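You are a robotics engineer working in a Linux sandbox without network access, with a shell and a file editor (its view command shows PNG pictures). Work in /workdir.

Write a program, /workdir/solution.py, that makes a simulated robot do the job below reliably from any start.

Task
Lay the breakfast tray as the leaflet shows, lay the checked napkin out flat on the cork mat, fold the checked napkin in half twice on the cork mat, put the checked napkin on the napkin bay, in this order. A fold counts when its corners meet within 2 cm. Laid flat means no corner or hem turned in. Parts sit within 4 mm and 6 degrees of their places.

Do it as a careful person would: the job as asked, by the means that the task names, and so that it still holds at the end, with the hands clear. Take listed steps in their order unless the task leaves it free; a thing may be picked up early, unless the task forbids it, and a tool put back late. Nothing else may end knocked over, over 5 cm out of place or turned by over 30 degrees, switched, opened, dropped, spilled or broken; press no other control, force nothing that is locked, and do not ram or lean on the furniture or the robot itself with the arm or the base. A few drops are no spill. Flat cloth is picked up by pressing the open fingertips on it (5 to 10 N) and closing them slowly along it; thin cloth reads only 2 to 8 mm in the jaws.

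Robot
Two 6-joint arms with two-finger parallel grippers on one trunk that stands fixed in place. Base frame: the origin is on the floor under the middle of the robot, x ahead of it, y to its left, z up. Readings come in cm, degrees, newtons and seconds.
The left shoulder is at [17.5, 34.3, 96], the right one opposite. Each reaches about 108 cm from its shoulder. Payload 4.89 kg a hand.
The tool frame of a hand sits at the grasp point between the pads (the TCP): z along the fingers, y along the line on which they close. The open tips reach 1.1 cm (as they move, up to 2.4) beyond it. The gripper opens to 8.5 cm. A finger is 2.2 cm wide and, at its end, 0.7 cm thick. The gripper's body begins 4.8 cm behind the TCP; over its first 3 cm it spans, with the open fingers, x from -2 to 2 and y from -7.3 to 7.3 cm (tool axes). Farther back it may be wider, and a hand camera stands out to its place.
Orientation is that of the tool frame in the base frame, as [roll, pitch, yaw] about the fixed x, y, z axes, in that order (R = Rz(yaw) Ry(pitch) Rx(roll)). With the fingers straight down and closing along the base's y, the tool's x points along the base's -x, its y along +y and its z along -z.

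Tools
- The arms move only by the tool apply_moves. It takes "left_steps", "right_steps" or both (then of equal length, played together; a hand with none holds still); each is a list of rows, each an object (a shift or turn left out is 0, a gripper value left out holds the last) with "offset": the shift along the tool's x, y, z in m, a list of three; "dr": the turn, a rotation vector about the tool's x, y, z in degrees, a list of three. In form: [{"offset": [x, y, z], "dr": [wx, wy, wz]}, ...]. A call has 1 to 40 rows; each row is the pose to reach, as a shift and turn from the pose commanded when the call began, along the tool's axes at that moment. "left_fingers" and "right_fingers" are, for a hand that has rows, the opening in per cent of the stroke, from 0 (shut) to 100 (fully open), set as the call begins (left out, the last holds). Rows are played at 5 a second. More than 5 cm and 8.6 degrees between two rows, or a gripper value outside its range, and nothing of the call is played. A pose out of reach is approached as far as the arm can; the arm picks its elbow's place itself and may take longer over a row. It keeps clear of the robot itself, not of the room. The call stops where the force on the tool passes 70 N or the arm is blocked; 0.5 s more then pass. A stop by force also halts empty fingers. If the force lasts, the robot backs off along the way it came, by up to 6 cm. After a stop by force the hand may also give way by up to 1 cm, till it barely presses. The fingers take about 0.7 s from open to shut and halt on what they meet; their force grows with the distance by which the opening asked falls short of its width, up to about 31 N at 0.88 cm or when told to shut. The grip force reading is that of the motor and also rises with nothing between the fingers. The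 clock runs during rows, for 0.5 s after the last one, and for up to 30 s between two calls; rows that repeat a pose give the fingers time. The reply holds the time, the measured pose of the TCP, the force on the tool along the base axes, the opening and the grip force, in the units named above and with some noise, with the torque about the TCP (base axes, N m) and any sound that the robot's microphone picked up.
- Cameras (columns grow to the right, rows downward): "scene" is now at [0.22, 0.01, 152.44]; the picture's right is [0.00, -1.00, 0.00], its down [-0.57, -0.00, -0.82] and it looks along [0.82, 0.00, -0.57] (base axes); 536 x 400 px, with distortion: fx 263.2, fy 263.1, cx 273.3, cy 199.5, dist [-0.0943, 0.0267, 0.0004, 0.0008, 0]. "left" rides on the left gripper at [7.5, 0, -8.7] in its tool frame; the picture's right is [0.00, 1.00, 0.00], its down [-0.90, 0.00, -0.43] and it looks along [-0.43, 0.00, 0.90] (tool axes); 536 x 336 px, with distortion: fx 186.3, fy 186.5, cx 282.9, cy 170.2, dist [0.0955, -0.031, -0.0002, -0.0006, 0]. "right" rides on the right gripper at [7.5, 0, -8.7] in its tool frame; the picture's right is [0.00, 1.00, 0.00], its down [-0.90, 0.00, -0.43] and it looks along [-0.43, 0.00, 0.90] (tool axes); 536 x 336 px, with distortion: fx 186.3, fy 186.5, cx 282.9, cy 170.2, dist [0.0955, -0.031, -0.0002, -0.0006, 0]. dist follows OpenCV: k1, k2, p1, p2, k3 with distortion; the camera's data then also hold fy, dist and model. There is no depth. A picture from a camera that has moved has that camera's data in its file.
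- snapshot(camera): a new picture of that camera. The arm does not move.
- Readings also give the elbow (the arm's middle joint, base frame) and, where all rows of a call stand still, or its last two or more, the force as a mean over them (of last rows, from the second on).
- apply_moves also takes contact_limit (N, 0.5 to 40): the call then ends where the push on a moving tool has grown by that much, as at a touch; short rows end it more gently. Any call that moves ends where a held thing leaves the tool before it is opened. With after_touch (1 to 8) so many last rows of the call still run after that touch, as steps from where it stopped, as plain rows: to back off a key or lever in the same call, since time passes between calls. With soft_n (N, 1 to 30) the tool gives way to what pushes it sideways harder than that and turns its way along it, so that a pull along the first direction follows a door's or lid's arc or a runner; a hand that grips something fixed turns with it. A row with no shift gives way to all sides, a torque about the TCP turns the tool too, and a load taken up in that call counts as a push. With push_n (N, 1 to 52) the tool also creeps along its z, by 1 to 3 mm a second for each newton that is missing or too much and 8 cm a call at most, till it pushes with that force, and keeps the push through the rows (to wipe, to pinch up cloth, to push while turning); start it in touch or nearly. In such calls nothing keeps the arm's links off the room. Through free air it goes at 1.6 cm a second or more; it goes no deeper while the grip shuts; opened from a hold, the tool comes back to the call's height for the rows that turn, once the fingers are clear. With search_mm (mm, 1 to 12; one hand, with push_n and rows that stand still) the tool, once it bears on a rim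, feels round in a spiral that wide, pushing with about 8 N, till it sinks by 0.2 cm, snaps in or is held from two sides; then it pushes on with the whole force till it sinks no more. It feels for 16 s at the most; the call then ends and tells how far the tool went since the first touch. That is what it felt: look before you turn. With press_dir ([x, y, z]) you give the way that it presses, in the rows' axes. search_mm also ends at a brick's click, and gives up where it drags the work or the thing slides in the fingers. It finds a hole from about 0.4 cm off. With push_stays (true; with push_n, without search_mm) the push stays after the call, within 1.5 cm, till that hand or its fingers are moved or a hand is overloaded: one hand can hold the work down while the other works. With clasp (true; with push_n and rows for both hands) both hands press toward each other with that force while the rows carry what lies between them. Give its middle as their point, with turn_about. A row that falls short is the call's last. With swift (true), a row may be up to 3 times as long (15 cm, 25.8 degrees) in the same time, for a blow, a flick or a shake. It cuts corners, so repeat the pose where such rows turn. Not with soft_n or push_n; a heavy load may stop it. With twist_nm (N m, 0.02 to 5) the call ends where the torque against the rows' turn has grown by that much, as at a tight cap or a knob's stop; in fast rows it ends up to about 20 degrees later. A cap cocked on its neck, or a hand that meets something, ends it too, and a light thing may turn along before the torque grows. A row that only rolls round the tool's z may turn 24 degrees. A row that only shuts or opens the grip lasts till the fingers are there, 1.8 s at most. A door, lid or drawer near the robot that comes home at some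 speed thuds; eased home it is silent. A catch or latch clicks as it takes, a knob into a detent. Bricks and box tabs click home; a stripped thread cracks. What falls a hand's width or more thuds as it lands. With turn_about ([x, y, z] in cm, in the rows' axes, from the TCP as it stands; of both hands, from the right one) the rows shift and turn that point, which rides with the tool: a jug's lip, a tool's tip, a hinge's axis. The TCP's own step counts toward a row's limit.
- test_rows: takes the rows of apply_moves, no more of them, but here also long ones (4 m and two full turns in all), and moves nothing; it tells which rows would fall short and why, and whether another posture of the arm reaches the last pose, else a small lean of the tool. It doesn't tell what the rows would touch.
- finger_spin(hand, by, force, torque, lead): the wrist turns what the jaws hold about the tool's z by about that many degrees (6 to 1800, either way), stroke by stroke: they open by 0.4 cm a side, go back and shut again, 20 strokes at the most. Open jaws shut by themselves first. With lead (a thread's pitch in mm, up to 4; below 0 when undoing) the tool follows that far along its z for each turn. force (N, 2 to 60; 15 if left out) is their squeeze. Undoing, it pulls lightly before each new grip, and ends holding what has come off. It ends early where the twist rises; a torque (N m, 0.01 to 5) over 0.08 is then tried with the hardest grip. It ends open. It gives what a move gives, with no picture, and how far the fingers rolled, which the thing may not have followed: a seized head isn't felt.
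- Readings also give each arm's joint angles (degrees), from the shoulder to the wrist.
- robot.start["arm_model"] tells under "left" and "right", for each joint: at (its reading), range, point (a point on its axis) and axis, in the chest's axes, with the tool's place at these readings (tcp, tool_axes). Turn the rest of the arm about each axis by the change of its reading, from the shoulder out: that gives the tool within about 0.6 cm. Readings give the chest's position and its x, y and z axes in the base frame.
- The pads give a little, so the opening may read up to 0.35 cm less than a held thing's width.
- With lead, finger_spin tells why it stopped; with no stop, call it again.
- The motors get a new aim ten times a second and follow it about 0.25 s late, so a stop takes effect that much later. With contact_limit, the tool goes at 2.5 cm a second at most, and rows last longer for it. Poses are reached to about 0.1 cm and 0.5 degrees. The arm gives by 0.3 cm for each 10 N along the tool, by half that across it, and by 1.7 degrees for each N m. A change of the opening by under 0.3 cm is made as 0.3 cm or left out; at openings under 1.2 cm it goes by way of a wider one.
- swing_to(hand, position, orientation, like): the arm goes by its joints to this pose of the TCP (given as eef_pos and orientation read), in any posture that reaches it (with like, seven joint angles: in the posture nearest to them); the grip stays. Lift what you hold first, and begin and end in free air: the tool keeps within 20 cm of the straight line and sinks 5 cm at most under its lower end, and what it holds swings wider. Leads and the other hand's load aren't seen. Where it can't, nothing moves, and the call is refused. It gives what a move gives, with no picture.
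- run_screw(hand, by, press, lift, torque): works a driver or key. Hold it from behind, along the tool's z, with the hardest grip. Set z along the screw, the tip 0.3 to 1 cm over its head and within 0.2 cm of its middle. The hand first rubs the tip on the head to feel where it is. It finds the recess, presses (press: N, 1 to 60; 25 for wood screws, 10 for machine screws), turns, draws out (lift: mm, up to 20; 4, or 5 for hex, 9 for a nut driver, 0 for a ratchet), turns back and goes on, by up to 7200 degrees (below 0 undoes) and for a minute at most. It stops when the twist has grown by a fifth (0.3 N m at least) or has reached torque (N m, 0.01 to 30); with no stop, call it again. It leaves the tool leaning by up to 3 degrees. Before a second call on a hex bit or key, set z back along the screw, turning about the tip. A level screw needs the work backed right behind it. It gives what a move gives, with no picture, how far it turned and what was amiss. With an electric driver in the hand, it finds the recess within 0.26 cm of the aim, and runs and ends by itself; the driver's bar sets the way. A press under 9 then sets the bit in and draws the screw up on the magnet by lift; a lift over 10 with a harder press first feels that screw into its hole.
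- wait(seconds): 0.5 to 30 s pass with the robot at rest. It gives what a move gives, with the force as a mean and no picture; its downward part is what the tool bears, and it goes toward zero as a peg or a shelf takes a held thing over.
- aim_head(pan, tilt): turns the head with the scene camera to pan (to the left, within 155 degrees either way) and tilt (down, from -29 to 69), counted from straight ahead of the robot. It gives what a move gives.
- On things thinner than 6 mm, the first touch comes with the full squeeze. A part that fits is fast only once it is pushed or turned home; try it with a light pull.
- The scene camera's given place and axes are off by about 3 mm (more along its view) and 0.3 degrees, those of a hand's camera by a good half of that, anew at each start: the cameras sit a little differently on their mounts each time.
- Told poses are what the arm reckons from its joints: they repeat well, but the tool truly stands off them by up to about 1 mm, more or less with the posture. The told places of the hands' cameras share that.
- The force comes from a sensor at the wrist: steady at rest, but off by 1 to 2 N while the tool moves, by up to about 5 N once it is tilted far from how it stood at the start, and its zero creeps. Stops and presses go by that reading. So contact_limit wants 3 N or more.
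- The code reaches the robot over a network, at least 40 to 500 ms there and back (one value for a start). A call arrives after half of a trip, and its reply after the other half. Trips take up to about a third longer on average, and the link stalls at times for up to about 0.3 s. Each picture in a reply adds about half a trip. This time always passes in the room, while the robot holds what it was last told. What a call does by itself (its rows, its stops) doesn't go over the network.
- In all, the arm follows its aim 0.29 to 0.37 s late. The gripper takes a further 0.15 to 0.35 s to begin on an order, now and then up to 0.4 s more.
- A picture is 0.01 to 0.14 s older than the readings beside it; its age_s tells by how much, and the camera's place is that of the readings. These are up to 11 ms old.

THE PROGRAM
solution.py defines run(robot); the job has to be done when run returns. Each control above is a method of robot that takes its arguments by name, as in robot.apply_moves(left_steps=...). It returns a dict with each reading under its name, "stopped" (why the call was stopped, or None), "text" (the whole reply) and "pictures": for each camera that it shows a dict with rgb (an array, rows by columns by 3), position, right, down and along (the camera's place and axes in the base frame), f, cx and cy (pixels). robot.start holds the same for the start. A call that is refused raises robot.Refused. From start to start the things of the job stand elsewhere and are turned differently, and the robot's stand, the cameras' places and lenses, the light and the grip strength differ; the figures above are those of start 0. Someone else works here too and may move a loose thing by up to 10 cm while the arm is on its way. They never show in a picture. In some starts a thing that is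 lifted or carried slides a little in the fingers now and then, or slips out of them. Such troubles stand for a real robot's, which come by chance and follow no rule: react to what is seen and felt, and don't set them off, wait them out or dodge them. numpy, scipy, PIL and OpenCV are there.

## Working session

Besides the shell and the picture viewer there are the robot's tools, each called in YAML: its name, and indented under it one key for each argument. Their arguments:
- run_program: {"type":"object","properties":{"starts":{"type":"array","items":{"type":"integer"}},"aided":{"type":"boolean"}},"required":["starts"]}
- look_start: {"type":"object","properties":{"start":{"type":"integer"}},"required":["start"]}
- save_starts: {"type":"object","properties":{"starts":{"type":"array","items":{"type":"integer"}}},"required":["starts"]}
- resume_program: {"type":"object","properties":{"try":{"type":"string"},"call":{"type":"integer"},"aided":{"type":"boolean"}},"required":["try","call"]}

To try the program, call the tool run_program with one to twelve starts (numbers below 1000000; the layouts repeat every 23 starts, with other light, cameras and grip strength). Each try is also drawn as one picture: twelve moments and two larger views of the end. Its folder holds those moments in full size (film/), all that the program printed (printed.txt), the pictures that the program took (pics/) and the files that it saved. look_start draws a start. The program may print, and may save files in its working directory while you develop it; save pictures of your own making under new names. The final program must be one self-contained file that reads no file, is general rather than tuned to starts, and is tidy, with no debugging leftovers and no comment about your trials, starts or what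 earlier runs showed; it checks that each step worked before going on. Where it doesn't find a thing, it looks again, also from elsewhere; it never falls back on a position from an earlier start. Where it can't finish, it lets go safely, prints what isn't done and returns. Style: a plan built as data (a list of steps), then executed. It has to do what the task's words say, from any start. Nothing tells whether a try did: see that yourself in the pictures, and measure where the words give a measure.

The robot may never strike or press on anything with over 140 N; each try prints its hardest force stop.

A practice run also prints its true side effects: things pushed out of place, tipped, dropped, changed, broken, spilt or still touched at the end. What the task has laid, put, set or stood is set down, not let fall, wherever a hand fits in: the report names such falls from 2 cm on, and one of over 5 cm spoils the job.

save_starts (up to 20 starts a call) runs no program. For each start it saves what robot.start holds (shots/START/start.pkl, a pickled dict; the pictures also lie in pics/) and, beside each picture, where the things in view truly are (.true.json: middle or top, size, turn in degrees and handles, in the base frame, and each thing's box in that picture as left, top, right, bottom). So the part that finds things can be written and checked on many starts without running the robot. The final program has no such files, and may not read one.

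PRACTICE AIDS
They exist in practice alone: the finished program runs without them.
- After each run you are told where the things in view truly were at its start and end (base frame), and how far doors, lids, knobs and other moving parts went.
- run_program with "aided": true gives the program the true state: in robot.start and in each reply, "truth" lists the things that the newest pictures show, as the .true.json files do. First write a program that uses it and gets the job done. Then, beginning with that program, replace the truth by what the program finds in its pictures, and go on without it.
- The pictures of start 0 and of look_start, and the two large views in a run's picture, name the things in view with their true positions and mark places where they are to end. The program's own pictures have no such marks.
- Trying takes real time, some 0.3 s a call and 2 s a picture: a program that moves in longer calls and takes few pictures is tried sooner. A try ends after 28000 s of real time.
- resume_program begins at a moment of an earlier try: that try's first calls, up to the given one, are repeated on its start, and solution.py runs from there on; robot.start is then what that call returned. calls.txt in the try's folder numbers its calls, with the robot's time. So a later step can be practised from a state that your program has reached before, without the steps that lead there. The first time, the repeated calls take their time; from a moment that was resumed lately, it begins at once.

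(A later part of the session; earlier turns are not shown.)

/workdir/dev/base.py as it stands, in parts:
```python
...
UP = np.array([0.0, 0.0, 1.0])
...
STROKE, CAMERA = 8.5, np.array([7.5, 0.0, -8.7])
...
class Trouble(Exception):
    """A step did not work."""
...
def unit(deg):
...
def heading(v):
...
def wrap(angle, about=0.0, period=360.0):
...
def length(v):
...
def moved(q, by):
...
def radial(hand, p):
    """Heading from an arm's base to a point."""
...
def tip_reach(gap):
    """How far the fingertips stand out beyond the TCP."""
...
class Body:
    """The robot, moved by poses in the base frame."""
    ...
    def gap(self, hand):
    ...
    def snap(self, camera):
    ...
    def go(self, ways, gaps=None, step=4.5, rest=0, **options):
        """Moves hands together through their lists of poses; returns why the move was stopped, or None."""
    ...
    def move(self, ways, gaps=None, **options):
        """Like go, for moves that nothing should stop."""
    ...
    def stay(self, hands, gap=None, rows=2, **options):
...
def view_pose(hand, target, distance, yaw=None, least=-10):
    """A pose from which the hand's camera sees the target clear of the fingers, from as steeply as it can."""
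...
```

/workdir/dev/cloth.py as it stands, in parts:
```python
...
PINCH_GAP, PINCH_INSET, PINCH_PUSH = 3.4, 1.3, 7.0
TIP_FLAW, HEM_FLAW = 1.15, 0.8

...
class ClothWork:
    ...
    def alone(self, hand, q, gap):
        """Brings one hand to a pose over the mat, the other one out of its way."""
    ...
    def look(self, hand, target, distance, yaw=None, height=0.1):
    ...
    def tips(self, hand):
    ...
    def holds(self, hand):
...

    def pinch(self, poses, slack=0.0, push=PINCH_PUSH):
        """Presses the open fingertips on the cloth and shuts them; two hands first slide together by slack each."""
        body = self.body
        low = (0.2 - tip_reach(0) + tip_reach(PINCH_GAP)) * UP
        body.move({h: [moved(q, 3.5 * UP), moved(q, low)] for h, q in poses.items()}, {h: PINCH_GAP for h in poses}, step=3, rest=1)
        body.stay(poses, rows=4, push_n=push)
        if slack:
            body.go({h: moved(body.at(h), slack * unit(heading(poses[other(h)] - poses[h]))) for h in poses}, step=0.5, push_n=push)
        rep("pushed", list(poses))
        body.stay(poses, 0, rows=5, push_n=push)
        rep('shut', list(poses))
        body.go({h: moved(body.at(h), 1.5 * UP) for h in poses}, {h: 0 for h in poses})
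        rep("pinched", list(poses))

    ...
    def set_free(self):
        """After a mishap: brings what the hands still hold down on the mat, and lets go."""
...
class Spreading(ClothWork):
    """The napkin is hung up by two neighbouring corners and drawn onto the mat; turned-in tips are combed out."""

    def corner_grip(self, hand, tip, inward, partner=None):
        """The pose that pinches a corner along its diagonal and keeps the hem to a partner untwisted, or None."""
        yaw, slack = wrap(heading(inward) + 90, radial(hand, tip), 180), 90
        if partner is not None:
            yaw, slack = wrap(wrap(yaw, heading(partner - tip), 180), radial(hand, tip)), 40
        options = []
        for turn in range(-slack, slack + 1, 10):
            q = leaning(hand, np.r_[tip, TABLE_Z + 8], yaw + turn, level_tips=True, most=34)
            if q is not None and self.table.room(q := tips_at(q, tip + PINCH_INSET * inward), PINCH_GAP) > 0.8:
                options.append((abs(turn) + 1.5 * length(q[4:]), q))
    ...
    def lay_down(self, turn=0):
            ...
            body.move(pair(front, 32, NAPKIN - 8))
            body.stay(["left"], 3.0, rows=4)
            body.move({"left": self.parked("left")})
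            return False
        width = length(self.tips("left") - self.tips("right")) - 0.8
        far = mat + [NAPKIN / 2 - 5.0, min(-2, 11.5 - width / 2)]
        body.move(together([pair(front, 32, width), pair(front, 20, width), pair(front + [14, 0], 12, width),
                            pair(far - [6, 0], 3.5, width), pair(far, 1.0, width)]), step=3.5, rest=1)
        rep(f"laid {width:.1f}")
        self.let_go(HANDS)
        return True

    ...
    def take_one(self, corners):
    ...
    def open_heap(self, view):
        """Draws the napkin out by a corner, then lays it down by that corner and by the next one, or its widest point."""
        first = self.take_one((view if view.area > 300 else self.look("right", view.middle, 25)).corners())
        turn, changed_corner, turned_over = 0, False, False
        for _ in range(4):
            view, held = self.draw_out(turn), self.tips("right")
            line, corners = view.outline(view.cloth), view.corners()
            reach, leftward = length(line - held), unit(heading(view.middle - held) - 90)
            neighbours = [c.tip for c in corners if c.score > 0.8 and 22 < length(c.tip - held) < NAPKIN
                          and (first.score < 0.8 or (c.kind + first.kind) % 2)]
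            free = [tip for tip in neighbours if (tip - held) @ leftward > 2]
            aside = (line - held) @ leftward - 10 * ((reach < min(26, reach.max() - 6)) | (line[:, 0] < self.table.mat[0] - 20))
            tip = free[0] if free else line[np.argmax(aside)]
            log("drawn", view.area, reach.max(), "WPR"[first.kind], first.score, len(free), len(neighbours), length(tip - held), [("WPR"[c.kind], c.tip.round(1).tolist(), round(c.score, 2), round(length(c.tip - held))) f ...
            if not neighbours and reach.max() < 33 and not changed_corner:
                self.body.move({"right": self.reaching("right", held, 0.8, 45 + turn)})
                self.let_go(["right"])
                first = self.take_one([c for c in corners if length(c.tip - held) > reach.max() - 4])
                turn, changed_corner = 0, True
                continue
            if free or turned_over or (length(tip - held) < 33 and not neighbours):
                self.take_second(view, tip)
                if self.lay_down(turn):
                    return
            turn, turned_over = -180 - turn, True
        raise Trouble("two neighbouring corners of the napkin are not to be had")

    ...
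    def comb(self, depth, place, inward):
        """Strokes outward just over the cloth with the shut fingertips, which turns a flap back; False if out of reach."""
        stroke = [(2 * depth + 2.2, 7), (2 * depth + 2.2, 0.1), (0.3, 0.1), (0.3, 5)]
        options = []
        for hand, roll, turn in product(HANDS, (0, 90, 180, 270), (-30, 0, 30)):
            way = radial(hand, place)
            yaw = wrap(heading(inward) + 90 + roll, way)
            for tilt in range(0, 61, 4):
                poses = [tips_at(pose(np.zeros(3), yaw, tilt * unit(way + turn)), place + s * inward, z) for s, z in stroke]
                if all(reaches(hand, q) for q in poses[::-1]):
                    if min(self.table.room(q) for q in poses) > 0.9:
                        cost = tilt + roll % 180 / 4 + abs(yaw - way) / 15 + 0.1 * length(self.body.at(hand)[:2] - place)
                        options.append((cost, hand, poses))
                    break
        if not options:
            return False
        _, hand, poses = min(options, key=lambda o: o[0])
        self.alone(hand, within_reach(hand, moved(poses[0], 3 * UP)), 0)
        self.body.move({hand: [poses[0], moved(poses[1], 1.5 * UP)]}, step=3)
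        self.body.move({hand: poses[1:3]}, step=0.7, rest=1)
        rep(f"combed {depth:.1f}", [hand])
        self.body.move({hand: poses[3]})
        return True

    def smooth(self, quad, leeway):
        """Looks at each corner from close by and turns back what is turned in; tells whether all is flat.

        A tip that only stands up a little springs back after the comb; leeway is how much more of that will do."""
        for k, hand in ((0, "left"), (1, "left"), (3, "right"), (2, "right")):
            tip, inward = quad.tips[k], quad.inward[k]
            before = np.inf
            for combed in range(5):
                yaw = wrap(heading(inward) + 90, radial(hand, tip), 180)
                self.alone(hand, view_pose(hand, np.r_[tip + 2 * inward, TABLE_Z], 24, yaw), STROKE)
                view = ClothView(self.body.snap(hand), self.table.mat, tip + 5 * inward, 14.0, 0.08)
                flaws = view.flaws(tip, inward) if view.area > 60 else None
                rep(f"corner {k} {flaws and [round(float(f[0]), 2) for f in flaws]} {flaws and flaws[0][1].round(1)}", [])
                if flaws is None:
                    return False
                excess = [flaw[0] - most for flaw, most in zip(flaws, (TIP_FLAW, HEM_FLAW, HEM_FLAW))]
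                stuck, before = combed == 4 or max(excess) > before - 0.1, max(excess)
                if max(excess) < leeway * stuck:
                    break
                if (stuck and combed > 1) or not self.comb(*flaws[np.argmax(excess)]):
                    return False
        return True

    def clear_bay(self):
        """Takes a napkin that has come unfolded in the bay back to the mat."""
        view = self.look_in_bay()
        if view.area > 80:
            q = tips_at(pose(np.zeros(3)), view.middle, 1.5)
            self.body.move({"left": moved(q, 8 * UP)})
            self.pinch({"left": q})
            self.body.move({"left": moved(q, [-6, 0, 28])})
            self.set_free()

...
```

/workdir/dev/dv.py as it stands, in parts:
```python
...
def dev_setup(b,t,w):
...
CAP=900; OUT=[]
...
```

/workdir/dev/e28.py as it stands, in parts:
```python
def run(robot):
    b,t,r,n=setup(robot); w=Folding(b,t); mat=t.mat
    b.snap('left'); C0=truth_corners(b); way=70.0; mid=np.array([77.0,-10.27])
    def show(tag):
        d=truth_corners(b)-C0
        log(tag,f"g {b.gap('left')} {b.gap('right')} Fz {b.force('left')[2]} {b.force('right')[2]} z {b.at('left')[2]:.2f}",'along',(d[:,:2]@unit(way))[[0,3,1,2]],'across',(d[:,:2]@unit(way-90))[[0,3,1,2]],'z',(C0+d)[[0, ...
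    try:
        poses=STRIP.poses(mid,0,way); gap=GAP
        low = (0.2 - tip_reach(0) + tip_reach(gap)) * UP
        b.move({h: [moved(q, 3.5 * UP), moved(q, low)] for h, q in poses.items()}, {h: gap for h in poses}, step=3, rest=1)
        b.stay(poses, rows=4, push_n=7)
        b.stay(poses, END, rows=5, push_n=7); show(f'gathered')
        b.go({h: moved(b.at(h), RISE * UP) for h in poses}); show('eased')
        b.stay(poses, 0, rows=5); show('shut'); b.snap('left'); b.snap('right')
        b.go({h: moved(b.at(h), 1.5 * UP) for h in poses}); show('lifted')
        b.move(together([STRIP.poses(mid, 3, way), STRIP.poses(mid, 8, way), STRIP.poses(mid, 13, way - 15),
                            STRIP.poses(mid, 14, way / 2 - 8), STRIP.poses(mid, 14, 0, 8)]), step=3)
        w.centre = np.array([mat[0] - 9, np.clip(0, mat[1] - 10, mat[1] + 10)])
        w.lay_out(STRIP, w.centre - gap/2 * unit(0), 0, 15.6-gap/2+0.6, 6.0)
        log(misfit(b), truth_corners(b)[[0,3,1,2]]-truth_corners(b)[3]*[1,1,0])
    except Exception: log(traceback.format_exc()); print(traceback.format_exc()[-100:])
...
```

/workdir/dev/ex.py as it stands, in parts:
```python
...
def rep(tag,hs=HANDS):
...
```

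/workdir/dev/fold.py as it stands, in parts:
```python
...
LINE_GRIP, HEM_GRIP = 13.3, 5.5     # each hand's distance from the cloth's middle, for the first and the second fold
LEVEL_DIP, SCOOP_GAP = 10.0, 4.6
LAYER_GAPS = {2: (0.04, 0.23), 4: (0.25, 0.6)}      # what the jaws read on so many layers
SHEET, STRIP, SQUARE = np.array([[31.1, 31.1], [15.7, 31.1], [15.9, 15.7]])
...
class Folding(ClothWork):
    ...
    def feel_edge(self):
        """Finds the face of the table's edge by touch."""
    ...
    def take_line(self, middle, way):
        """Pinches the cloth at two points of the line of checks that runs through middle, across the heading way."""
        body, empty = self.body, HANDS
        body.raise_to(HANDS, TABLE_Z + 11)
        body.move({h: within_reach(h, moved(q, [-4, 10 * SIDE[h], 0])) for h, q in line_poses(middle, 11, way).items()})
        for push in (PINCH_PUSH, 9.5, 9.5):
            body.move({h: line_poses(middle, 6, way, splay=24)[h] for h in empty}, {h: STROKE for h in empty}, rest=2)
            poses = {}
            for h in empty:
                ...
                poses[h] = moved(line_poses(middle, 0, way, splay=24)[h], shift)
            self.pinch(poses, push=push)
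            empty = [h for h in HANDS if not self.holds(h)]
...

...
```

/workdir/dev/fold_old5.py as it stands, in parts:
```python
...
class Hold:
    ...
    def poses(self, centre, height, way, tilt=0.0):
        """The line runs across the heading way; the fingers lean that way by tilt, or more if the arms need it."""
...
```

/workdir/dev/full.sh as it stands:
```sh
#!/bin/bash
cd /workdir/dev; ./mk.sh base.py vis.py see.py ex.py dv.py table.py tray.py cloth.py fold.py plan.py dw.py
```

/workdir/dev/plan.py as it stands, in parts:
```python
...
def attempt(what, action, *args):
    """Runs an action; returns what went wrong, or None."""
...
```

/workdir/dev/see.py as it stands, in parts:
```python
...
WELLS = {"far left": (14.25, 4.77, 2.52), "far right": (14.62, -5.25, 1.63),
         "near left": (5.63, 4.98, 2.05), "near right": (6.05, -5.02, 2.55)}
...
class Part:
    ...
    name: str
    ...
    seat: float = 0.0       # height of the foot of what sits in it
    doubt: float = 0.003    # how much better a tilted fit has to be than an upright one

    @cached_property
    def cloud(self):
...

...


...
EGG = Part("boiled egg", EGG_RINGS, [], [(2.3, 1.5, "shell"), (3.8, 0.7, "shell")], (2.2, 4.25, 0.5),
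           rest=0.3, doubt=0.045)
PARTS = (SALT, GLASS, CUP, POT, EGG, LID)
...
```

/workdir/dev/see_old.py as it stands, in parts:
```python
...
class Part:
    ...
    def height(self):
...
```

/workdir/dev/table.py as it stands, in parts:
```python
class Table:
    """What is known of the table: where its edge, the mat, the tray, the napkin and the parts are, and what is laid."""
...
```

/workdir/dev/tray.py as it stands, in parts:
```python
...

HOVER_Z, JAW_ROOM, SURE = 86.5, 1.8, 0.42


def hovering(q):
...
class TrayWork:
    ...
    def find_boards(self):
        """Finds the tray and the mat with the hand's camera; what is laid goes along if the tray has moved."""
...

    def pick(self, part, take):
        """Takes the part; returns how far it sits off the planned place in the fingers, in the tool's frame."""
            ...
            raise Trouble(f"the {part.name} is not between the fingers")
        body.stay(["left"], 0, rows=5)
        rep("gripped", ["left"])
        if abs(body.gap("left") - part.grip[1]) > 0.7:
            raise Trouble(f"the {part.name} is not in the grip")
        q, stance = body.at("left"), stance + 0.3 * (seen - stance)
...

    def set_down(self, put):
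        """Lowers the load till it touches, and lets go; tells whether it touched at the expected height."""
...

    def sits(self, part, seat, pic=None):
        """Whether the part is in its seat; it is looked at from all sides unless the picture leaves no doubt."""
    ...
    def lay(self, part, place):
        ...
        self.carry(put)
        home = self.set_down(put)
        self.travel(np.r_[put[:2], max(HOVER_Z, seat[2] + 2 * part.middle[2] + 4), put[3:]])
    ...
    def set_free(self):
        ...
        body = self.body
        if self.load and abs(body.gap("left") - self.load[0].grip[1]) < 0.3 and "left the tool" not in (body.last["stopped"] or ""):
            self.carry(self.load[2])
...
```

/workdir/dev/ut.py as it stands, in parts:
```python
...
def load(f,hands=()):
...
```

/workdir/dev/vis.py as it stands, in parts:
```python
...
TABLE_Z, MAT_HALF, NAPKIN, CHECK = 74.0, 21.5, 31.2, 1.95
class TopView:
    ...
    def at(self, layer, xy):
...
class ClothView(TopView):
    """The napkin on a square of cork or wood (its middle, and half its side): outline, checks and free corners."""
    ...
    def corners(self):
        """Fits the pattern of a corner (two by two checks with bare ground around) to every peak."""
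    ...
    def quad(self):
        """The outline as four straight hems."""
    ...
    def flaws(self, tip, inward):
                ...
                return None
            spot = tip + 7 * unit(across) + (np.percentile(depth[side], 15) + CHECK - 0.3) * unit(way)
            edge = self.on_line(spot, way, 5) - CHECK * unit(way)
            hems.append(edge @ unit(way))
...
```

View /tmp/a.png

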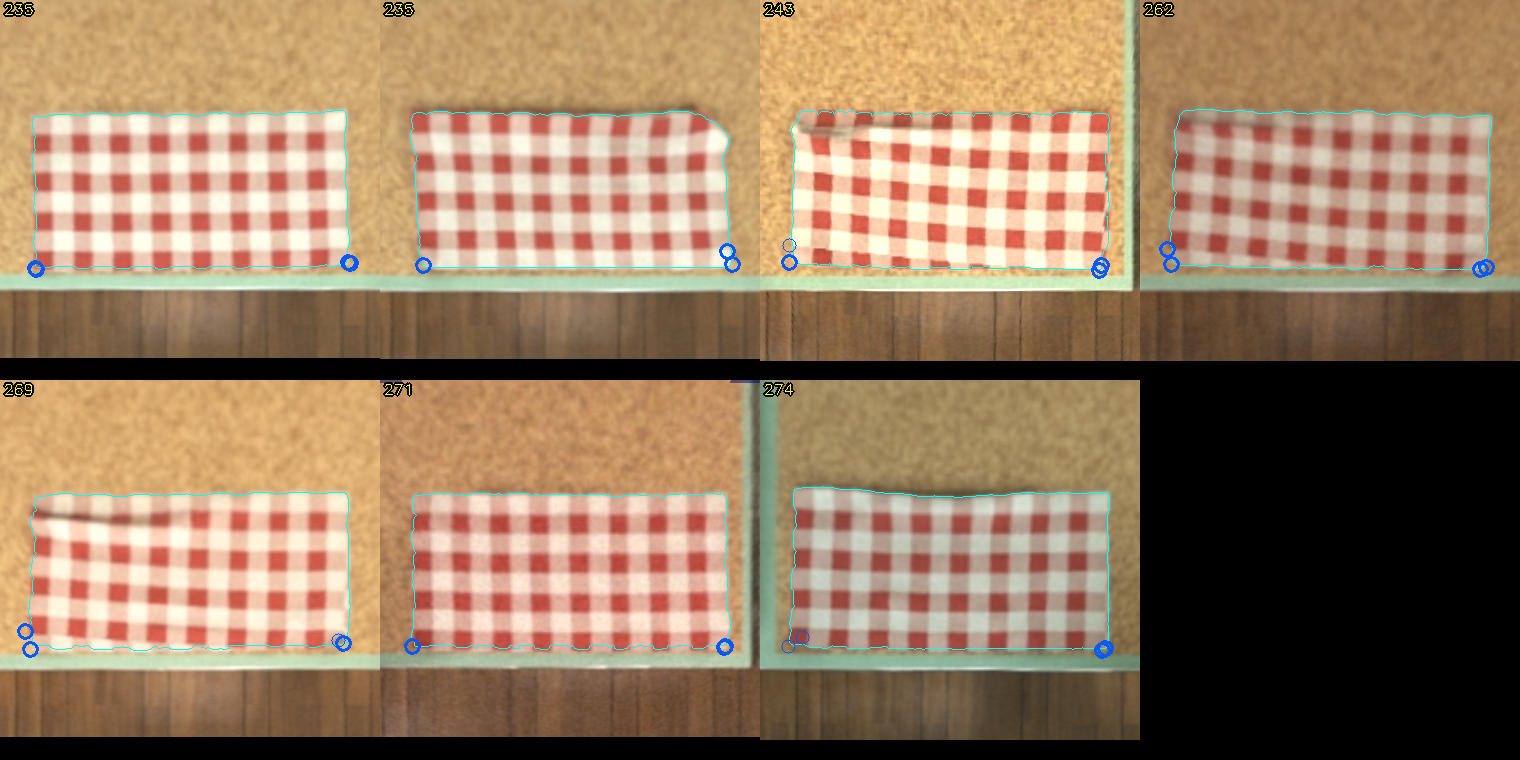

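```bash
cd /workdir/dev
for f in cloth fold tray vis see plan; do cp $f.py bk050_$f.py; done
python3 - <<'E'
import re
def sub(f,a,b):
    s=open(f).read(); assert s.count(a)==1,(f,a,s.count(a)); open(f,'w').write(s.replace(a,b))
# hem line
sub('vis.py','''            spot = tip + 7 * unit(across) + (np.percentile(depth[side], 15) + CHECK - 0.3) * unit(way)
''','''            spot = tip + np.linalg.solve(unit(np.array([way, across])), [np.percentile(depth[side], 25) + CHECK - 0.2, 7])
''')
# pinch gap
sub('cloth.py','''    def pinch(self, poses, slack=0.0, push=PINCH_PUSH):''','''    def pinch(self, poses, slack=0.0, push=PINCH_PUSH, gap=PINCH_GAP):''')
sub('cloth.py','''        low = (0.2 - tip_reach(0) + tip_reach(PINCH_GAP)) * UP
        body.move({h: [moved(q, 3.5 * UP), moved(q, low)] for h, q in poses.items()}, {h: PINCH_GAP for h in poses}, step=3, rest=1)''',
'''        low = (0.2 - tip_reach(0) + tip_reach(gap)) * UP
        body.move({h: [moved(q, 3.5 * UP), moved(q, low)] for h, q in poses.items()}, {h: gap for h in poses}, step=3, rest=1)''')
sub('fold.py','''        for push in (PINCH_PUSH, 9.5, 9.5):''','''        for push, gap in ((PINCH_PUSH, LINE_GAP), (9.5, LINE_GAP), (9.5, PINCH_GAP)):''')
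sub('fold.py','''self.pinch(poses, push=push)''','''self.pinch(poses, push=push, gap=gap)''')
sub('fold.py','''LEVEL_DIP, SCOOP_GAP = 10.0, 4.6''','''LEVEL_DIP, SCOOP_GAP, LINE_GAP = 10.0, 4.6, 2.7''')
# comb
sub('cloth.py','''        self.body.move({hand: poses[3]})
        return True''','''        self.body.move({hand: [moved(poses[2], 1.0 * UP), poses[3]]}, {hand: 2.0}, step=0.7)
        return True''')
sub('cloth.py','''TIP_FLAW, HEM_FLAW = 1.15, 0.8''','''TIP_FLAW, HEM_FLAW, DOUBTFUL_TIP = 1.15, 0.8, 0.85''')
s=open('cloth.py').read()
a=s.index('    def smooth('); b=s.index('    def clear_bay(')
s=s[:a]+'''    def smooth(self, quad, leeway):
        """Looks at each corner from close by and turns back what is turned in; tells whether all is flat.

        From above a tip that is turned in looks like one that only stands up, so one that the fingers have bent is
        combed once to be sure. A standing tip springs back; leeway is how much more of that will do."""
        drift = np.zeros(2)
        for k, hand, bent in ((0, "left", True), (1, "left", False), (3, "right", True), (2, "right", False)):
            inward, before, first = quad.inward[k], np.inf, None
            for combed in range(5):
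                tip = quad.tips[k] + drift
                yaw = wrap(heading(inward) + 90, radial(hand, tip), 180)
                self.alone(hand, view_pose(hand, np.r_[tip + 2 * inward, TABLE_Z], 24, yaw), STROKE)
                view = ClothView(self.body.snap(hand), self.table.mat, tip + 5 * inward, 14.0, 0.08)
                flaws = view.flaws(tip, inward) if view.area > 60 else None
                rep(f"corner {k} {flaws and [round(float(f[0]), 2) for f in flaws]} {flaws and flaws[0][1].round(1)}", [])
                if flaws is None:
                    return False
                first = flaws[0][1] - drift if first is None else first
                drift = flaws[0][1] - first
                limits = (DOUBTFUL_TIP if bent and not combed else TIP_FLAW, HEM_FLAW, HEM_FLAW)
                excess = [flaw[0] - most for flaw, most in zip(flaws, limits)]
                worst = max(flaw[0] - most for flaw, most in zip(flaws, (TIP_FLAW, HEM_FLAW, HEM_FLAW)))
                stuck, before = combed == 4 or worst > before - 0.1, worst
                if max(excess) < leeway * stuck:
                    break
                if (stuck and combed > 1) or not self.comb(*flaws[np.argmax(excess)]):
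                    return False
        return True

'''+s[b:]
open('cloth.py','w').write(s)
# another corner after a fruitless round
sub('cloth.py','''        first = self.take_one((view if view.area > 300 else self.look("right", view.middle, 25)).corners())
''','''        corners = (view if view.area > 300 else self.look("right", view.middle, 25)).corners()
        first = self.take_one(sorted(corners, key=lambda c: 0.3 * (length(c.tip - self.last_held) < 6) - c.score))
''')
sub('cloth.py','''        rep(f"laid {width:.1f}")
''','''        rep(f"laid {width:.1f}")
        self.last_held = self.tips("right")
''')
sub('cloth.py','''    """The napkin is hung up by two neighbouring corners and drawn onto the mat; turned-in tips are combed out."""
''','''    """The napkin is hung up by two neighbouring corners and drawn onto the mat; turned-in tips are combed out."""

    last_held = np.zeros(2)     # where the right hand let go; taking that corner again would change little
''')
# tray
sub('see.py','''    doubt: float = 0.003    # how much better a tilted fit has to be than an upright one
''','''    doubt: float = 0.003    # how much better a tilted fit has to be than an upright one
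    squeeze: float = 9.0    # by how much the jaws are asked to shut on it
''')
sub('see.py','''rest=0.3, doubt=0.045)''','''rest=0.3, doubt=0.045, squeeze=0.4)''')
sub('tray.py','''        body.stay(["left"], 0, rows=5)
        rep("gripped", ["left"])
        if abs(body.gap("left") - part.grip[1]) > 0.7:''','''        body.stay(["left"], max(0.0, part.grip[1] - part.squeeze), rows=5)
        rep("gripped", ["left"])
        if not self.holds(part):''')
sub('tray.py','''        if abs(body.gap("left") - part.grip[1]) > 0.7:
            raise Trouble(f"the {part.name} has slipped in the fingers")''','''        if not self.holds(part):
            raise Trouble(f"the {part.name} has slipped in the fingers")''')
sub('tray.py','''    def pick(self, part, take):''','''    def holds(self, part, within=0.7):
        return abs(self.body.gap("left") - part.grip[1]) < min(within, 0.75 * part.squeeze)

    def pick(self, part, take):''')
sub('tray.py','''if self.load and abs(body.gap("left") - self.load[0].grip[1]) < 0.3 and''','''if self.load and self.holds(self.load[0], 0.3) and''')
s=open('tray.py').read()
a=s.index('    def set_down('); b=s.index('    def sits(')
s=s[:a]+'''    def lower(self, put):
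        """Lowers the load till it touches; returns how high over the expected pose that is."""
        body = self.body
        touched = body.go({"left": moved(put, -1.2 * UP)}, step=0.2, contact_limit=3.5)
        body.stay(["left"], rows=2)
        rep(f"touched {body.at('left')[2] - put[2]:.2f}", ["left"])
        return body.at("left")[2] - put[2] if touched else -1.2

    def set_down(self, put, in_well=False):
        """Sets the load down and lets go; tells whether it touched at the expected height.

        If it touches early at a well, it may stand on the rim; then the hand tries a little to each side."""
        body, (part, *_) = self.body, self.load
        high = first = self.lower(put)
        for nudge in NUDGES if in_well and first > 0.35 else ():
            body.move({"left": [moved(body.at("left"), (first - high + 0.7) * UP), moved(put, [*nudge, first + 0.7])]}, rest=2)
            high = self.lower(moved(put, nudge))
            if high < first - 0.3:
                break
        body.stay(["left"], part.grip[1] + JAW_ROOM, rows=5)
        self.load = None
        return abs(high) < 0.22

'''+s[b:]
open('tray.py','w').write(s)
sub('tray.py','''HOVER_Z, JAW_ROOM, SURE = 86.5, 1.8, 0.42
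''','''HOVER_Z, JAW_ROOM, SURE = 86.5, 1.8, 0.42
NUDGES = [(-0.2, 0), (0.2, 0), (-0.05, 0.2), (-0.05, -0.2), (0, 0)]
''')
sub('tray.py','''home = self.set_down(put)''','''home = self.set_down(put, place in WELLS)''')
E
cat > x1.py <<'E'

# experiment: spread + first fold, several times
def run(robot):
    body, table = Body(robot), Table()
    w = {kind: kind(body, table) for kind in (TrayWork, Spreading, Folding)}
    dev_setup(body, table, w)
    global CAP; CAP=480
    try:
        w[TrayWork].find_boards(); w[Folding].feel_edge()
        for k in range(3):
            if attempt("spread", w[Spreading].spread): break
            rep("DONE lay the napkin out flat", [])
            if attempt("fold", w[Folding].fold_once): w[Folding].set_free(); continue
            attempt("see", w[Folding].see_as, STRIP, table.napkin); rep("STRIP", [])
            table.napkin=None
    except Cut: print('cut')
E
./mk.sh base.py vis.py see.py ex.py dv.py table.py tray.py cloth.py fold.py plan.py x1.py
```

```text
(no output)
```

run_program:
  starts: [276,277,278,279,280,281,282,283,284,285,286,287]
  aided: true

```text
start 276: the program ran to its end; ended at 483 s after 195 calls; force stops 0; side effects: bt napkin is still touched; picture: runs/051_start276/film.png
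truly, at the start (base frame, cm): juice glass middle [98.5, 51.9, 78.2], turned -1.0 degrees; salt shaker middle [93.3, 45.5, 77.6], turned -1.0 degrees; marmalade pot middle [88.0, 52.3, 76.6], turned -1.0 degrees; egg cup middle [79.9, 51.8, 76.3], turned 94.0 degrees; marmalade pot lid middle [84.5, 45.3, 75.9], turned 177.0 degrees; boiled egg middle [70.9, 47.0, 77.5], turned -1.0 degrees; checked napkin middle [82.2, -10.0, 76.2], its own corners [[75.4, -9.8, 74.1], [85.2, -18.0, 74.3], [80.0, -14.5, 78.3], [72.6, -2.9, 74.1]], 19% lying open; cork mat top [85.0, -7.0, 74.0], turned -90.0 degrees; napkin bay top [76.6, 27.5, 74.6], turned -90.0 degrees; crockery tray middle [84.9, 49.7, 75.0], turned -91.0 degrees; breakfast tray middle [85.0, 27.5, 74.9], turned -90.0 degrees
truly, at the end (base frame, cm): egg cup middle [79.9, 51.8, 76.3], turned 94.0 degrees; marmalade pot lid middle [84.5, 45.3, 75.9], turned 177.0 degrees; boiled egg middle [70.9, 47.0, 77.5], turned -1.0 degrees; checked napkin middle [62.0, 0.2, 64.6], its own corners [[68.6, -1.8, 87.0], [62.1, 5.1, 59.7], [59.9, 4.3, 44.4], [59.5, 0.2, 59.4]], 9% lying open; cork mat top [85.0, -7.0, 74.0], turned -90.0 degrees; napkin bay top [76.6, 27.5, 74.6], turned -90.0 degrees; breakfast tray middle [85.0, 27.5, 74.9], turned -90.0 degrees; crockery tray middle [84.9, 49.7, 75.0], turned -91.0 degrees
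cut

start 277: the program ran to its end; ended at 482 s after 201 calls; force stops 0; side effects: bt napkin is still touched; picture: runs/051_start277/film.png
truly, at the start (base frame, cm): juice glass middle [98.3, 45.7, 78.2], turned -14.0 degrees; salt shaker middle [91.9, 40.6, 77.6], turned -14.0 degrees; marmalade pot middle [88.2, 48.5, 76.6], turned -14.0 degrees; egg cup middle [78.4, 51.2, 76.3], turned -14.0 degrees; marmalade pot lid middle [78.3, 43.9, 75.8], turned 48.0 degrees; boiled egg middle [70.3, 47.1, 77.5], turned -14.0 degrees; checked napkin middle [89.4, -8.8, 75.8], its own corners [[84.2, -9.1, 74.1], [95.1, -15.8, 74.4], [87.2, -9.2, 78.3], [81.5, 0.1, 74.1]], 17% lying open; cork mat top [85.0, -12.0, 74.0], turned -90.0 degrees; napkin bay top [76.6, 22.5, 74.6], turned -90.0 degrees
truly, at the end (base frame, cm): juice glass middle [98.3, 45.7, 78.2], turned -14.0 degrees; marmalade pot middle [88.2, 48.5, 76.6], turned -14.0 degrees; egg cup middle [78.4, 51.2, 76.3], turned -14.0 degrees; marmalade pot lid middle [78.3, 43.9, 75.8], turned 48.0 degrees; boiled egg middle [70.3, 47.1, 77.5], turned -14.0 degrees; checked napkin middle [82.8, -20.9, 74.8], its own corners [[85.0, -19.7, 74.2], [64.7, -21.9, 76.1], [71.1, -13.3, 74.1], [98.0, -20.7, 76.6]], 36% lying open; cork mat top [85.0, -12.0, 74.0], turned -90.0 degrees; napkin bay top [76.6, 22.5, 74.6], turned -90.0 degrees; breakfast tray middle [85.0, 22.5, 74.9], turned -90.0 degrees; crockery tray middle [84.6, 46.6, 75.0], turned -104.0 degrees
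cut

start 278: the program ran to its end; ended at 481 s after 239 calls; force stops 0; side effects: bt napkin is still touched; picture: runs/051_start278/film.png
truly, at the start (base frame, cm): juice glass middle [98.3, 52.0, 78.2], turned -5.0 degrees; salt shaker middle [92.7, 46.0, 77.6], turned -5.0 degrees; marmalade pot middle [87.9, 53.2, 76.6], turned -5.0 degrees; egg cup middle [77.7, 54.4, 76.3], turned -5.0 degrees; marmalade pot lid middle [78.9, 47.3, 75.8], turned 166.0 degrees; boiled egg middle [70.4, 49.1, 77.5], turned -5.0 degrees; checked napkin middle [81.3, -11.5, 76.0], its own corners [[75.5, -8.2, 74.1], [80.9, -20.1, 74.2], [77.2, -13.6, 78.2], [76.3, 0.2, 74.1]], 20% lying open; cork mat top [85.0, -7.0, 74.0], turned -90.0 degrees; napkin bay top [76.6, 27.5, 74.6], turned -90.0 degrees
truly, at the end (base frame, cm): juice glass middle [98.3, 52.0, 78.2], turned -5.0 degrees; checked napkin middle [92.1, -7.5, 74.4], its own corners [[92.6, 14.2, 74.1], [77.0, -9.8, 75.1], [97.2, -29.1, 75.9], [84.6, -3.9, 75.4]], 53% lying open; cork mat top [85.0, -7.0, 74.0], turned -90.0 degrees; napkin bay top [76.6, 27.5, 74.6], turned -90.0 degrees; breakfast tray middle [85.0, 27.5, 74.9], turned -90.0 degrees; breakfast leaflet middle [120.7, 26.6, 87.3], turned -99.0 degrees; address label middle [93.5, 9.5, 34.5], turned -90.0 degrees
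cut

start 279: the program ran to its end; ended at 481 s after 228 calls; force stops 0; side effects: none; picture: runs/051_start279/film.png
truly, at the start (base frame, cm): juice glass middle [98.2, 40.7, 78.2], turned -2.0 degrees; salt shaker middle [93.0, 34.4, 77.6], turned -2.0 degrees; marmalade pot middle [87.7, 41.2, 76.6], turned -2.0 degrees; egg cup middle [80.7, 43.5, 76.3], turned 34.0 degrees; marmalade pot lid middle [82.0, 35.5, 75.8], turned -2.0 degrees; boiled egg middle [70.5, 36.1, 77.5], turned -2.0 degrees; checked napkin middle [89.6, -21.3, 76.0], its own corners [[84.6, -18.4, 74.1], [87.0, -31.7, 74.3], [88.9, -22.5, 81.1], [93.2, -10.5, 74.1]], 19% lying open; cork mat top [85.0, -17.0, 74.0], turned -90.0 degrees; napkin bay top [76.6, 17.5, 74.6], turned -90.0 degrees
truly, at the end (base frame, cm): juice glass middle [98.2, 40.7, 78.2], turned -2.0 degrees; marmalade pot middle [87.7, 41.2, 76.6], turned -2.0 degrees; egg cup middle [80.7, 43.5, 76.3], turned 34.0 degrees; marmalade pot lid middle [82.0, 35.5, 75.8], turned -2.0 degrees; boiled egg middle [70.5, 36.1, 77.5], turned -2.0 degrees; checked napkin middle [78.3, -12.6, 74.9], its own corners [[80.9, -16.3, 76.3], [91.4, -17.7, 76.9], [70.7, -4.1, 74.1], [89.3, -15.5, 75.6]], 25% lying open; cork mat top [85.0, -17.0, 74.0], turned -90.0 degrees; napkin bay top [76.6, 17.5, 74.6], turned -90.0 degrees; breakfast tray middle [85.0, 17.5, 74.9], turned -90.0 degrees; crockery tray middle [84.6, 38.6, 75.0], turned -92.0 degrees
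cut

start 280: the program ran to its end; ended at 481 s after 185 calls; force stops 0; side effects: none; picture: runs/051_start280/film.png
truly, at the start (base frame, cm): juice glass middle [98.1, 48.2, 78.2], turned 1.0 degrees; salt shaker middle [93.2, 41.6, 77.6], turned 1.0 degrees; marmalade pot middle [87.6, 48.2, 76.6], turned 1.0 degrees; egg cup middle [77.4, 48.4, 76.3], turned 1.0 degrees; marmalade pot lid middle [82.2, 42.2, 75.8], turned 1.0 degrees; boiled egg middle [70.7, 42.3, 77.5], turned 1.0 degrees; checked napkin middle [82.1, -15.5, 75.8], its own corners [[75.9, -15.2, 74.1], [84.4, -24.1, 74.2], [94.5, -18.2, 74.1], [78.9, -3.4, 74.1]], 26% lying open; cork mat top [85.0, -12.0, 74.0], turned -90.0 degrees; napkin bay top [76.6, 22.5, 74.6], turned -90.0 degrees; breakfast tray middle [85.0, 22.5, 74.9], turned -90.0 degrees
truly, at the end (base frame, cm): juice glass middle [98.1, 48.2, 78.2], turned 1.0 degrees; checked napkin middle [90.3, -16.6, 74.3], its own corners [[93.6, 1.6, 74.4], [88.1, -28.8, 74.1], [81.6, -34.4, 74.1], [75.7, -3.7, 74.4]], 66% lying open; cork mat top [85.0, -12.0, 74.0], turned -90.0 degrees; breakfast tray middle [85.0, 22.5, 74.9], turned -90.0 degrees
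cut

start 281: the program ran to its end; ended at 481 s after 216 calls; force stops 0; side effects: none; picture: runs/051_start281/film.png
truly, at the start (base frame, cm): juice glass middle [98.1, 51.6, 78.2], turned -3.0 degrees; salt shaker middle [92.7, 45.4, 77.6], turned -3.0 degrees; marmalade pot middle [87.6, 52.5, 76.6], turned -3.0 degrees; egg cup middle [77.4, 53.4, 76.3], turned -3.0 degrees; marmalade pot lid middle [82.2, 45.7, 75.9], turned -32.0 degrees; boiled egg middle [70.3, 47.8, 77.5], turned -4.0 degrees; checked napkin middle [86.0, -9.3, 76.0], its own corners [[79.9, -6.3, 74.1], [86.5, -18.1, 74.2], [86.1, -10.1, 80.0], [81.4, 2.1, 74.1]], 20% lying open; cork mat top [85.0, -7.0, 74.0], turned -90.0 degrees; napkin bay top [76.6, 27.5, 74.6], turned -90.0 degrees
truly, at the end (base frame, cm): checked napkin middle [82.5, -9.7, 74.1], its own corners [[66.9, 6.0, 74.1], [96.9, 4.2, 75.2], [98.0, -24.8, 74.4], [67.6, -24.4, 75.2]], 98% lying open; cork mat top [85.0, -7.0, 74.0], turned -90.0 degrees; breakfast leaflet middle [119.4, 17.6, 87.3], turned -96.0 degrees; breakfast tray middle [85.0, 27.5, 74.9], turned -90.0 degrees; crank tray middle [99.0, -7.5, 50.6], turned -90.0 degrees
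cut

start 282: the program ran to its end; ended at 481 s after 230 calls; force stops 0; side effects: none; picture: runs/051_start282/film.png
truly, at the start (base frame, cm): juice glass middle [102.6, 48.8, 78.2], turned 6.0 degrees; salt shaker middle [98.3, 41.8, 77.6], turned 6.0 degrees; marmalade pot middle [92.1, 47.9, 76.6], turned 6.0 degrees; egg cup middle [82.0, 47.1, 76.3], turned 6.0 degrees; marmalade pot lid middle [87.3, 41.4, 75.8], turned 6.0 degrees; boiled egg middle [75.8, 40.4, 77.5], turned 6.0 degrees; checked napkin middle [87.2, -10.1, 75.9], its own corners [[80.8, -7.4, 74.1], [88.0, -18.9, 74.3], [84.6, -14.7, 78.1], [81.0, 1.2, 74.1]], 20% lying open; cork mat top [90.0, -12.0, 74.0], turned -90.0 degrees; napkin bay top [81.6, 22.5, 74.6], turned -90.0 degrees; crockery tray middle [89.4, 44.9, 75.0], turned -84.0 degrees; breakfast tray middle [90.0, 22.5, 74.9], turned -90.0 degrees
truly, at the end (base frame, cm): juice glass middle [102.6, 48.8, 78.2], turned 6.0 degrees; marmalade pot middle [92.1, 47.9, 76.6], turned 6.0 degrees; egg cup middle [82.0, 47.1, 76.3], turned 6.0 degrees; marmalade pot lid middle [87.3, 41.4, 75.8], turned 6.0 degrees; boiled egg middle [75.8, 40.4, 77.5], turned 6.0 degrees; checked napkin middle [88.5, -14.3, 74.1], its own corners [[103.3, -29.9, 74.1], [103.3, -0.7, 74.6], [73.9, 1.9, 74.6], [73.1, -28.3, 75.0]], 98% lying open; cork mat top [90.0, -12.0, 74.0], turned -90.0 degrees; napkin bay top [81.6, 22.5, 74.6], turned -90.0 degrees; breakfast tray middle [90.0, 22.5, 74.9], turned -90.0 degrees; crockery tray middle [89.4, 44.9, 75.0], turned -84.0 degrees; breakfast leaflet middle [124.4, 9.8, 87.3], turned -98.0 degrees
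cut

start 283: the program ran to its end; ended at 482 s after 203 calls; force stops 0; side effects: bt napkin is still touched; picture: runs/051_start283/film.png
truly, at the start (base frame, cm): juice glass middle [100.3, 40.7, 78.2], turned -10.0 degrees; salt shaker middle [94.3, 35.2, 77.6], turned -10.0 degrees; marmalade pot middle [90.0, 42.7, 76.6], turned -10.0 degrees; egg cup middle [80.0, 44.8, 76.3], turned -10.0 degrees; marmalade pot lid middle [83.6, 37.9, 75.8], turned -10.0 degrees; boiled egg middle [72.3, 40.0, 77.5], turned -10.0 degrees; checked napkin middle [92.3, -18.9, 76.2], its own corners [[86.8, -18.8, 74.1], [96.8, -26.9, 74.4], [91.0, -24.7, 77.2], [86.3, -8.1, 74.1]], 18% lying open; cork mat top [85.0, -17.0, 74.0], turned -90.0 degrees; napkin bay top [76.6, 17.5, 74.6], turned -90.0 degrees
truly, at the end (base frame, cm): juice glass middle [100.3, 40.7, 78.2], turned -10.0 degrees; salt shaker middle [94.3, 35.2, 77.6], turned -10.0 degrees; checked napkin middle [84.5, -26.8, 74.9], its own corners [[73.7, -11.7, 74.7], [76.0, -28.1, 74.3], [89.4, -31.9, 75.5], [76.7, -24.8, 77.3]], 26% lying open; cork mat top [85.0, -17.0, 74.0], turned -90.0 degrees; napkin bay top [76.6, 17.5, 74.6], turned -90.0 degrees; breakfast tray middle [85.0, 17.5, 74.9], turned -90.0 degrees
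cut

start 284: the program ran to its end; ended at 481 s after 217 calls; force stops 0; side effects: none; picture: runs/051_start284/film.png
truly, at the start (base frame, cm): juice glass middle [98.4, 44.1, 78.2], turned -2.0 degrees; salt shaker middle [93.2, 37.8, 77.6], turned -2.0 degrees; marmalade pot middle [87.9, 44.7, 76.6], turned -2.0 degrees; egg cup middle [77.7, 45.3, 76.3], turned -2.0 degrees; marmalade pot lid middle [77.6, 38.3, 75.8], turned -101.0 degrees; boiled egg middle [70.8, 39.5, 77.5], turned -2.0 degrees; checked napkin middle [91.2, -9.9, 76.0], its own corners [[84.8, -6.7, 74.1], [91.5, -18.5, 74.2], [102.7, -15.4, 74.1], [87.1, 2.2, 74.1]], 26% lying open; cork mat top [85.0, -12.0, 74.0], turned -90.0 degrees; napkin bay top [76.6, 22.5, 74.6], turned -90.0 degrees
truly, at the end (base frame, cm): juice glass middle [98.4, 44.1, 78.2], turned -2.0 degrees; checked napkin middle [86.9, -10.6, 74.1], its own corners [[102.1, -25.7, 75.1], [71.2, -25.5, 74.9], [72.0, 5.2, 75.0], [102.4, 4.0, 74.1]], 100% lying open; cork mat top [85.0, -12.0, 74.0], turned -90.0 degrees; breakfast tray middle [85.0, 22.5, 74.9], turned -90.0 degrees; breakfast leaflet middle [118.7, 26.7, 87.3], turned -83.0 degrees; address label middle [93.5, 4.5, 34.5], turned -90.0 degrees
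cut

start 285: the program ran to its end; ended at 481 s after 214 calls; force stops 0; side effects: none; picture: runs/051_start285/film.png
truly, at the start (base frame, cm): juice glass middle [97.6, 51.4, 78.2], turned -13.0 degrees; salt shaker middle [91.2, 46.2, 77.6], turned -13.0 degrees; marmalade pot middle [87.4, 54.0, 76.6], turned -13.0 degrees; egg cup middle [79.3, 56.4, 76.3], turned -4.0 degrees; marmalade pot lid middle [80.7, 49.5, 75.8], turned -13.0 degrees; boiled egg middle [69.6, 52.4, 77.5], turned -13.0 degrees; checked napkin middle [83.7, 0.1, 76.0], its own corners [[78.2, 2.0, 74.1], [83.0, -9.4, 74.3], [80.9, -2.1, 79.2], [81.6, 12.4, 74.1]], 18% lying open; cork mat top [85.0, -7.0, 74.0], turned -90.0 degrees; napkin bay top [76.6, 27.5, 74.6], turned -90.0 degrees
truly, at the end (base frame, cm): juice glass middle [97.6, 51.4, 78.2], turned -13.0 degrees; checked napkin middle [82.3, -9.1, 74.1], its own corners [[65.7, -23.6, 74.1], [95.8, -24.2, 74.9], [98.5, 5.3, 74.1], [68.0, 6.6, 74.1]], 97% lying open; cork mat top [85.0, -7.0, 74.0], turned -90.0 degrees; breakfast leaflet middle [120.3, 15.8, 87.3], turned -87.0 degrees; breakfast tray middle [85.0, 27.5, 74.9], turned -90.0 degrees; crank tray middle [99.0, -7.5, 50.6], turned -90.0 degrees
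cut

start 286: the program ran to its end; ended at 483 s after 220 calls; force stops 0; side effects: none; picture: runs/051_start286/film.png
truly, at the start (base frame, cm): juice glass middle [97.9, 51.8, 78.2], turned -2.0 degrees; salt shaker middle [92.7, 45.5, 77.6], turned -2.0 degrees; marmalade pot middle [87.4, 52.3, 76.6], turned -2.0 degrees; egg cup middle [79.7, 54.7, 76.3], turned -128.0 degrees; marmalade pot lid middle [81.7, 46.6, 75.8], turned -2.0 degrees; boiled egg middle [70.2, 47.2, 77.5], turned -2.0 degrees; checked napkin middle [81.5, -1.9, 76.1], its own corners [[76.6, 2.0, 74.1], [81.9, -10.4, 74.2], [79.0, -3.0, 79.6], [78.6, 9.5, 74.1]], 17% lying open; napkin bay top [76.6, 27.5, 74.6], turned -90.0 degrees; breakfast tray middle [85.0, 27.5, 74.9], turned -90.0 degrees; crockery tray middle [84.3, 49.7, 75.0], turned -92.0 degrees
truly, at the end (base frame, cm): checked napkin middle [87.4, -11.9, 74.5], its own corners [[97.3, 5.0, 75.3], [70.4, -6.7, 74.1], [93.7, -26.3, 75.7], [98.2, -24.2, 74.7]], 64% lying open; cork mat top [85.0, -7.0, 74.0], turned -90.0 degrees; napkin bay top [76.6, 27.5, 74.6], turned -90.0 degrees; breakfast tray middle [85.0, 27.5, 74.9], turned -90.0 degrees
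cut

start 287: the program ran to its end; ended at 487 s after 236 calls; force stops 0; side effects: bt napkin is still touched; picture: runs/051_start287/film.png
truly, at the start (base frame, cm): juice glass middle [97.5, 46.0, 78.2], turned 0.0 degrees; salt shaker middle [92.5, 39.5, 77.6], turned 0.0 degrees; marmalade pot middle [87.0, 46.2, 76.6], turned 0.0 degrees; egg cup middle [76.8, 46.5, 76.3], turned 0.0 degrees; marmalade pot lid middle [84.6, 39.7, 75.8], turned -177.0 degrees; boiled egg middle [70.0, 40.5, 77.5], turned 0.0 degrees; checked napkin middle [89.7, -10.0, 76.1], its own corners [[84.1, -10.3, 74.1], [93.7, -17.2, 74.3], [87.4, -14.0, 78.7], [81.4, -1.3, 74.1]], 17% lying open; cork mat top [85.0, -12.0, 74.0], turned -90.0 degrees; napkin bay top [76.6, 22.5, 74.6], turned -90.0 degrees; crockery tray middle [84.0, 43.5, 75.0], turned -90.0 degrees; breakfast tray middle [85.0, 22.5, 74.9], turned -90.0 degrees
truly, at the end (base frame, cm): marmalade pot middle [87.0, 46.2, 76.6], turned 0.0 degrees; egg cup middle [76.8, 46.5, 76.3], turned 0.0 degrees; marmalade pot lid middle [84.6, 39.7, 75.8], turned -177.0 degrees; boiled egg middle [70.0, 40.5, 77.5], turned 0.0 degrees; checked napkin middle [81.4, -20.6, 74.3], its own corners [[65.0, -26.6, 74.9], [94.7, -27.0, 76.6], [95.0, -26.7, 76.5], [66.0, -26.5, 74.1]], 48% lying open; cork mat top [85.0, -12.0, 74.0], turned -90.0 degrees; napkin bay top [76.6, 22.5, 74.6], turned -90.0 degrees; breakfast tray middle [85.0, 22.5, 74.9], turned -90.0 degrees; crockery tray middle [84.0, 43.5, 75.0], turned -90.0 degrees
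cut
```

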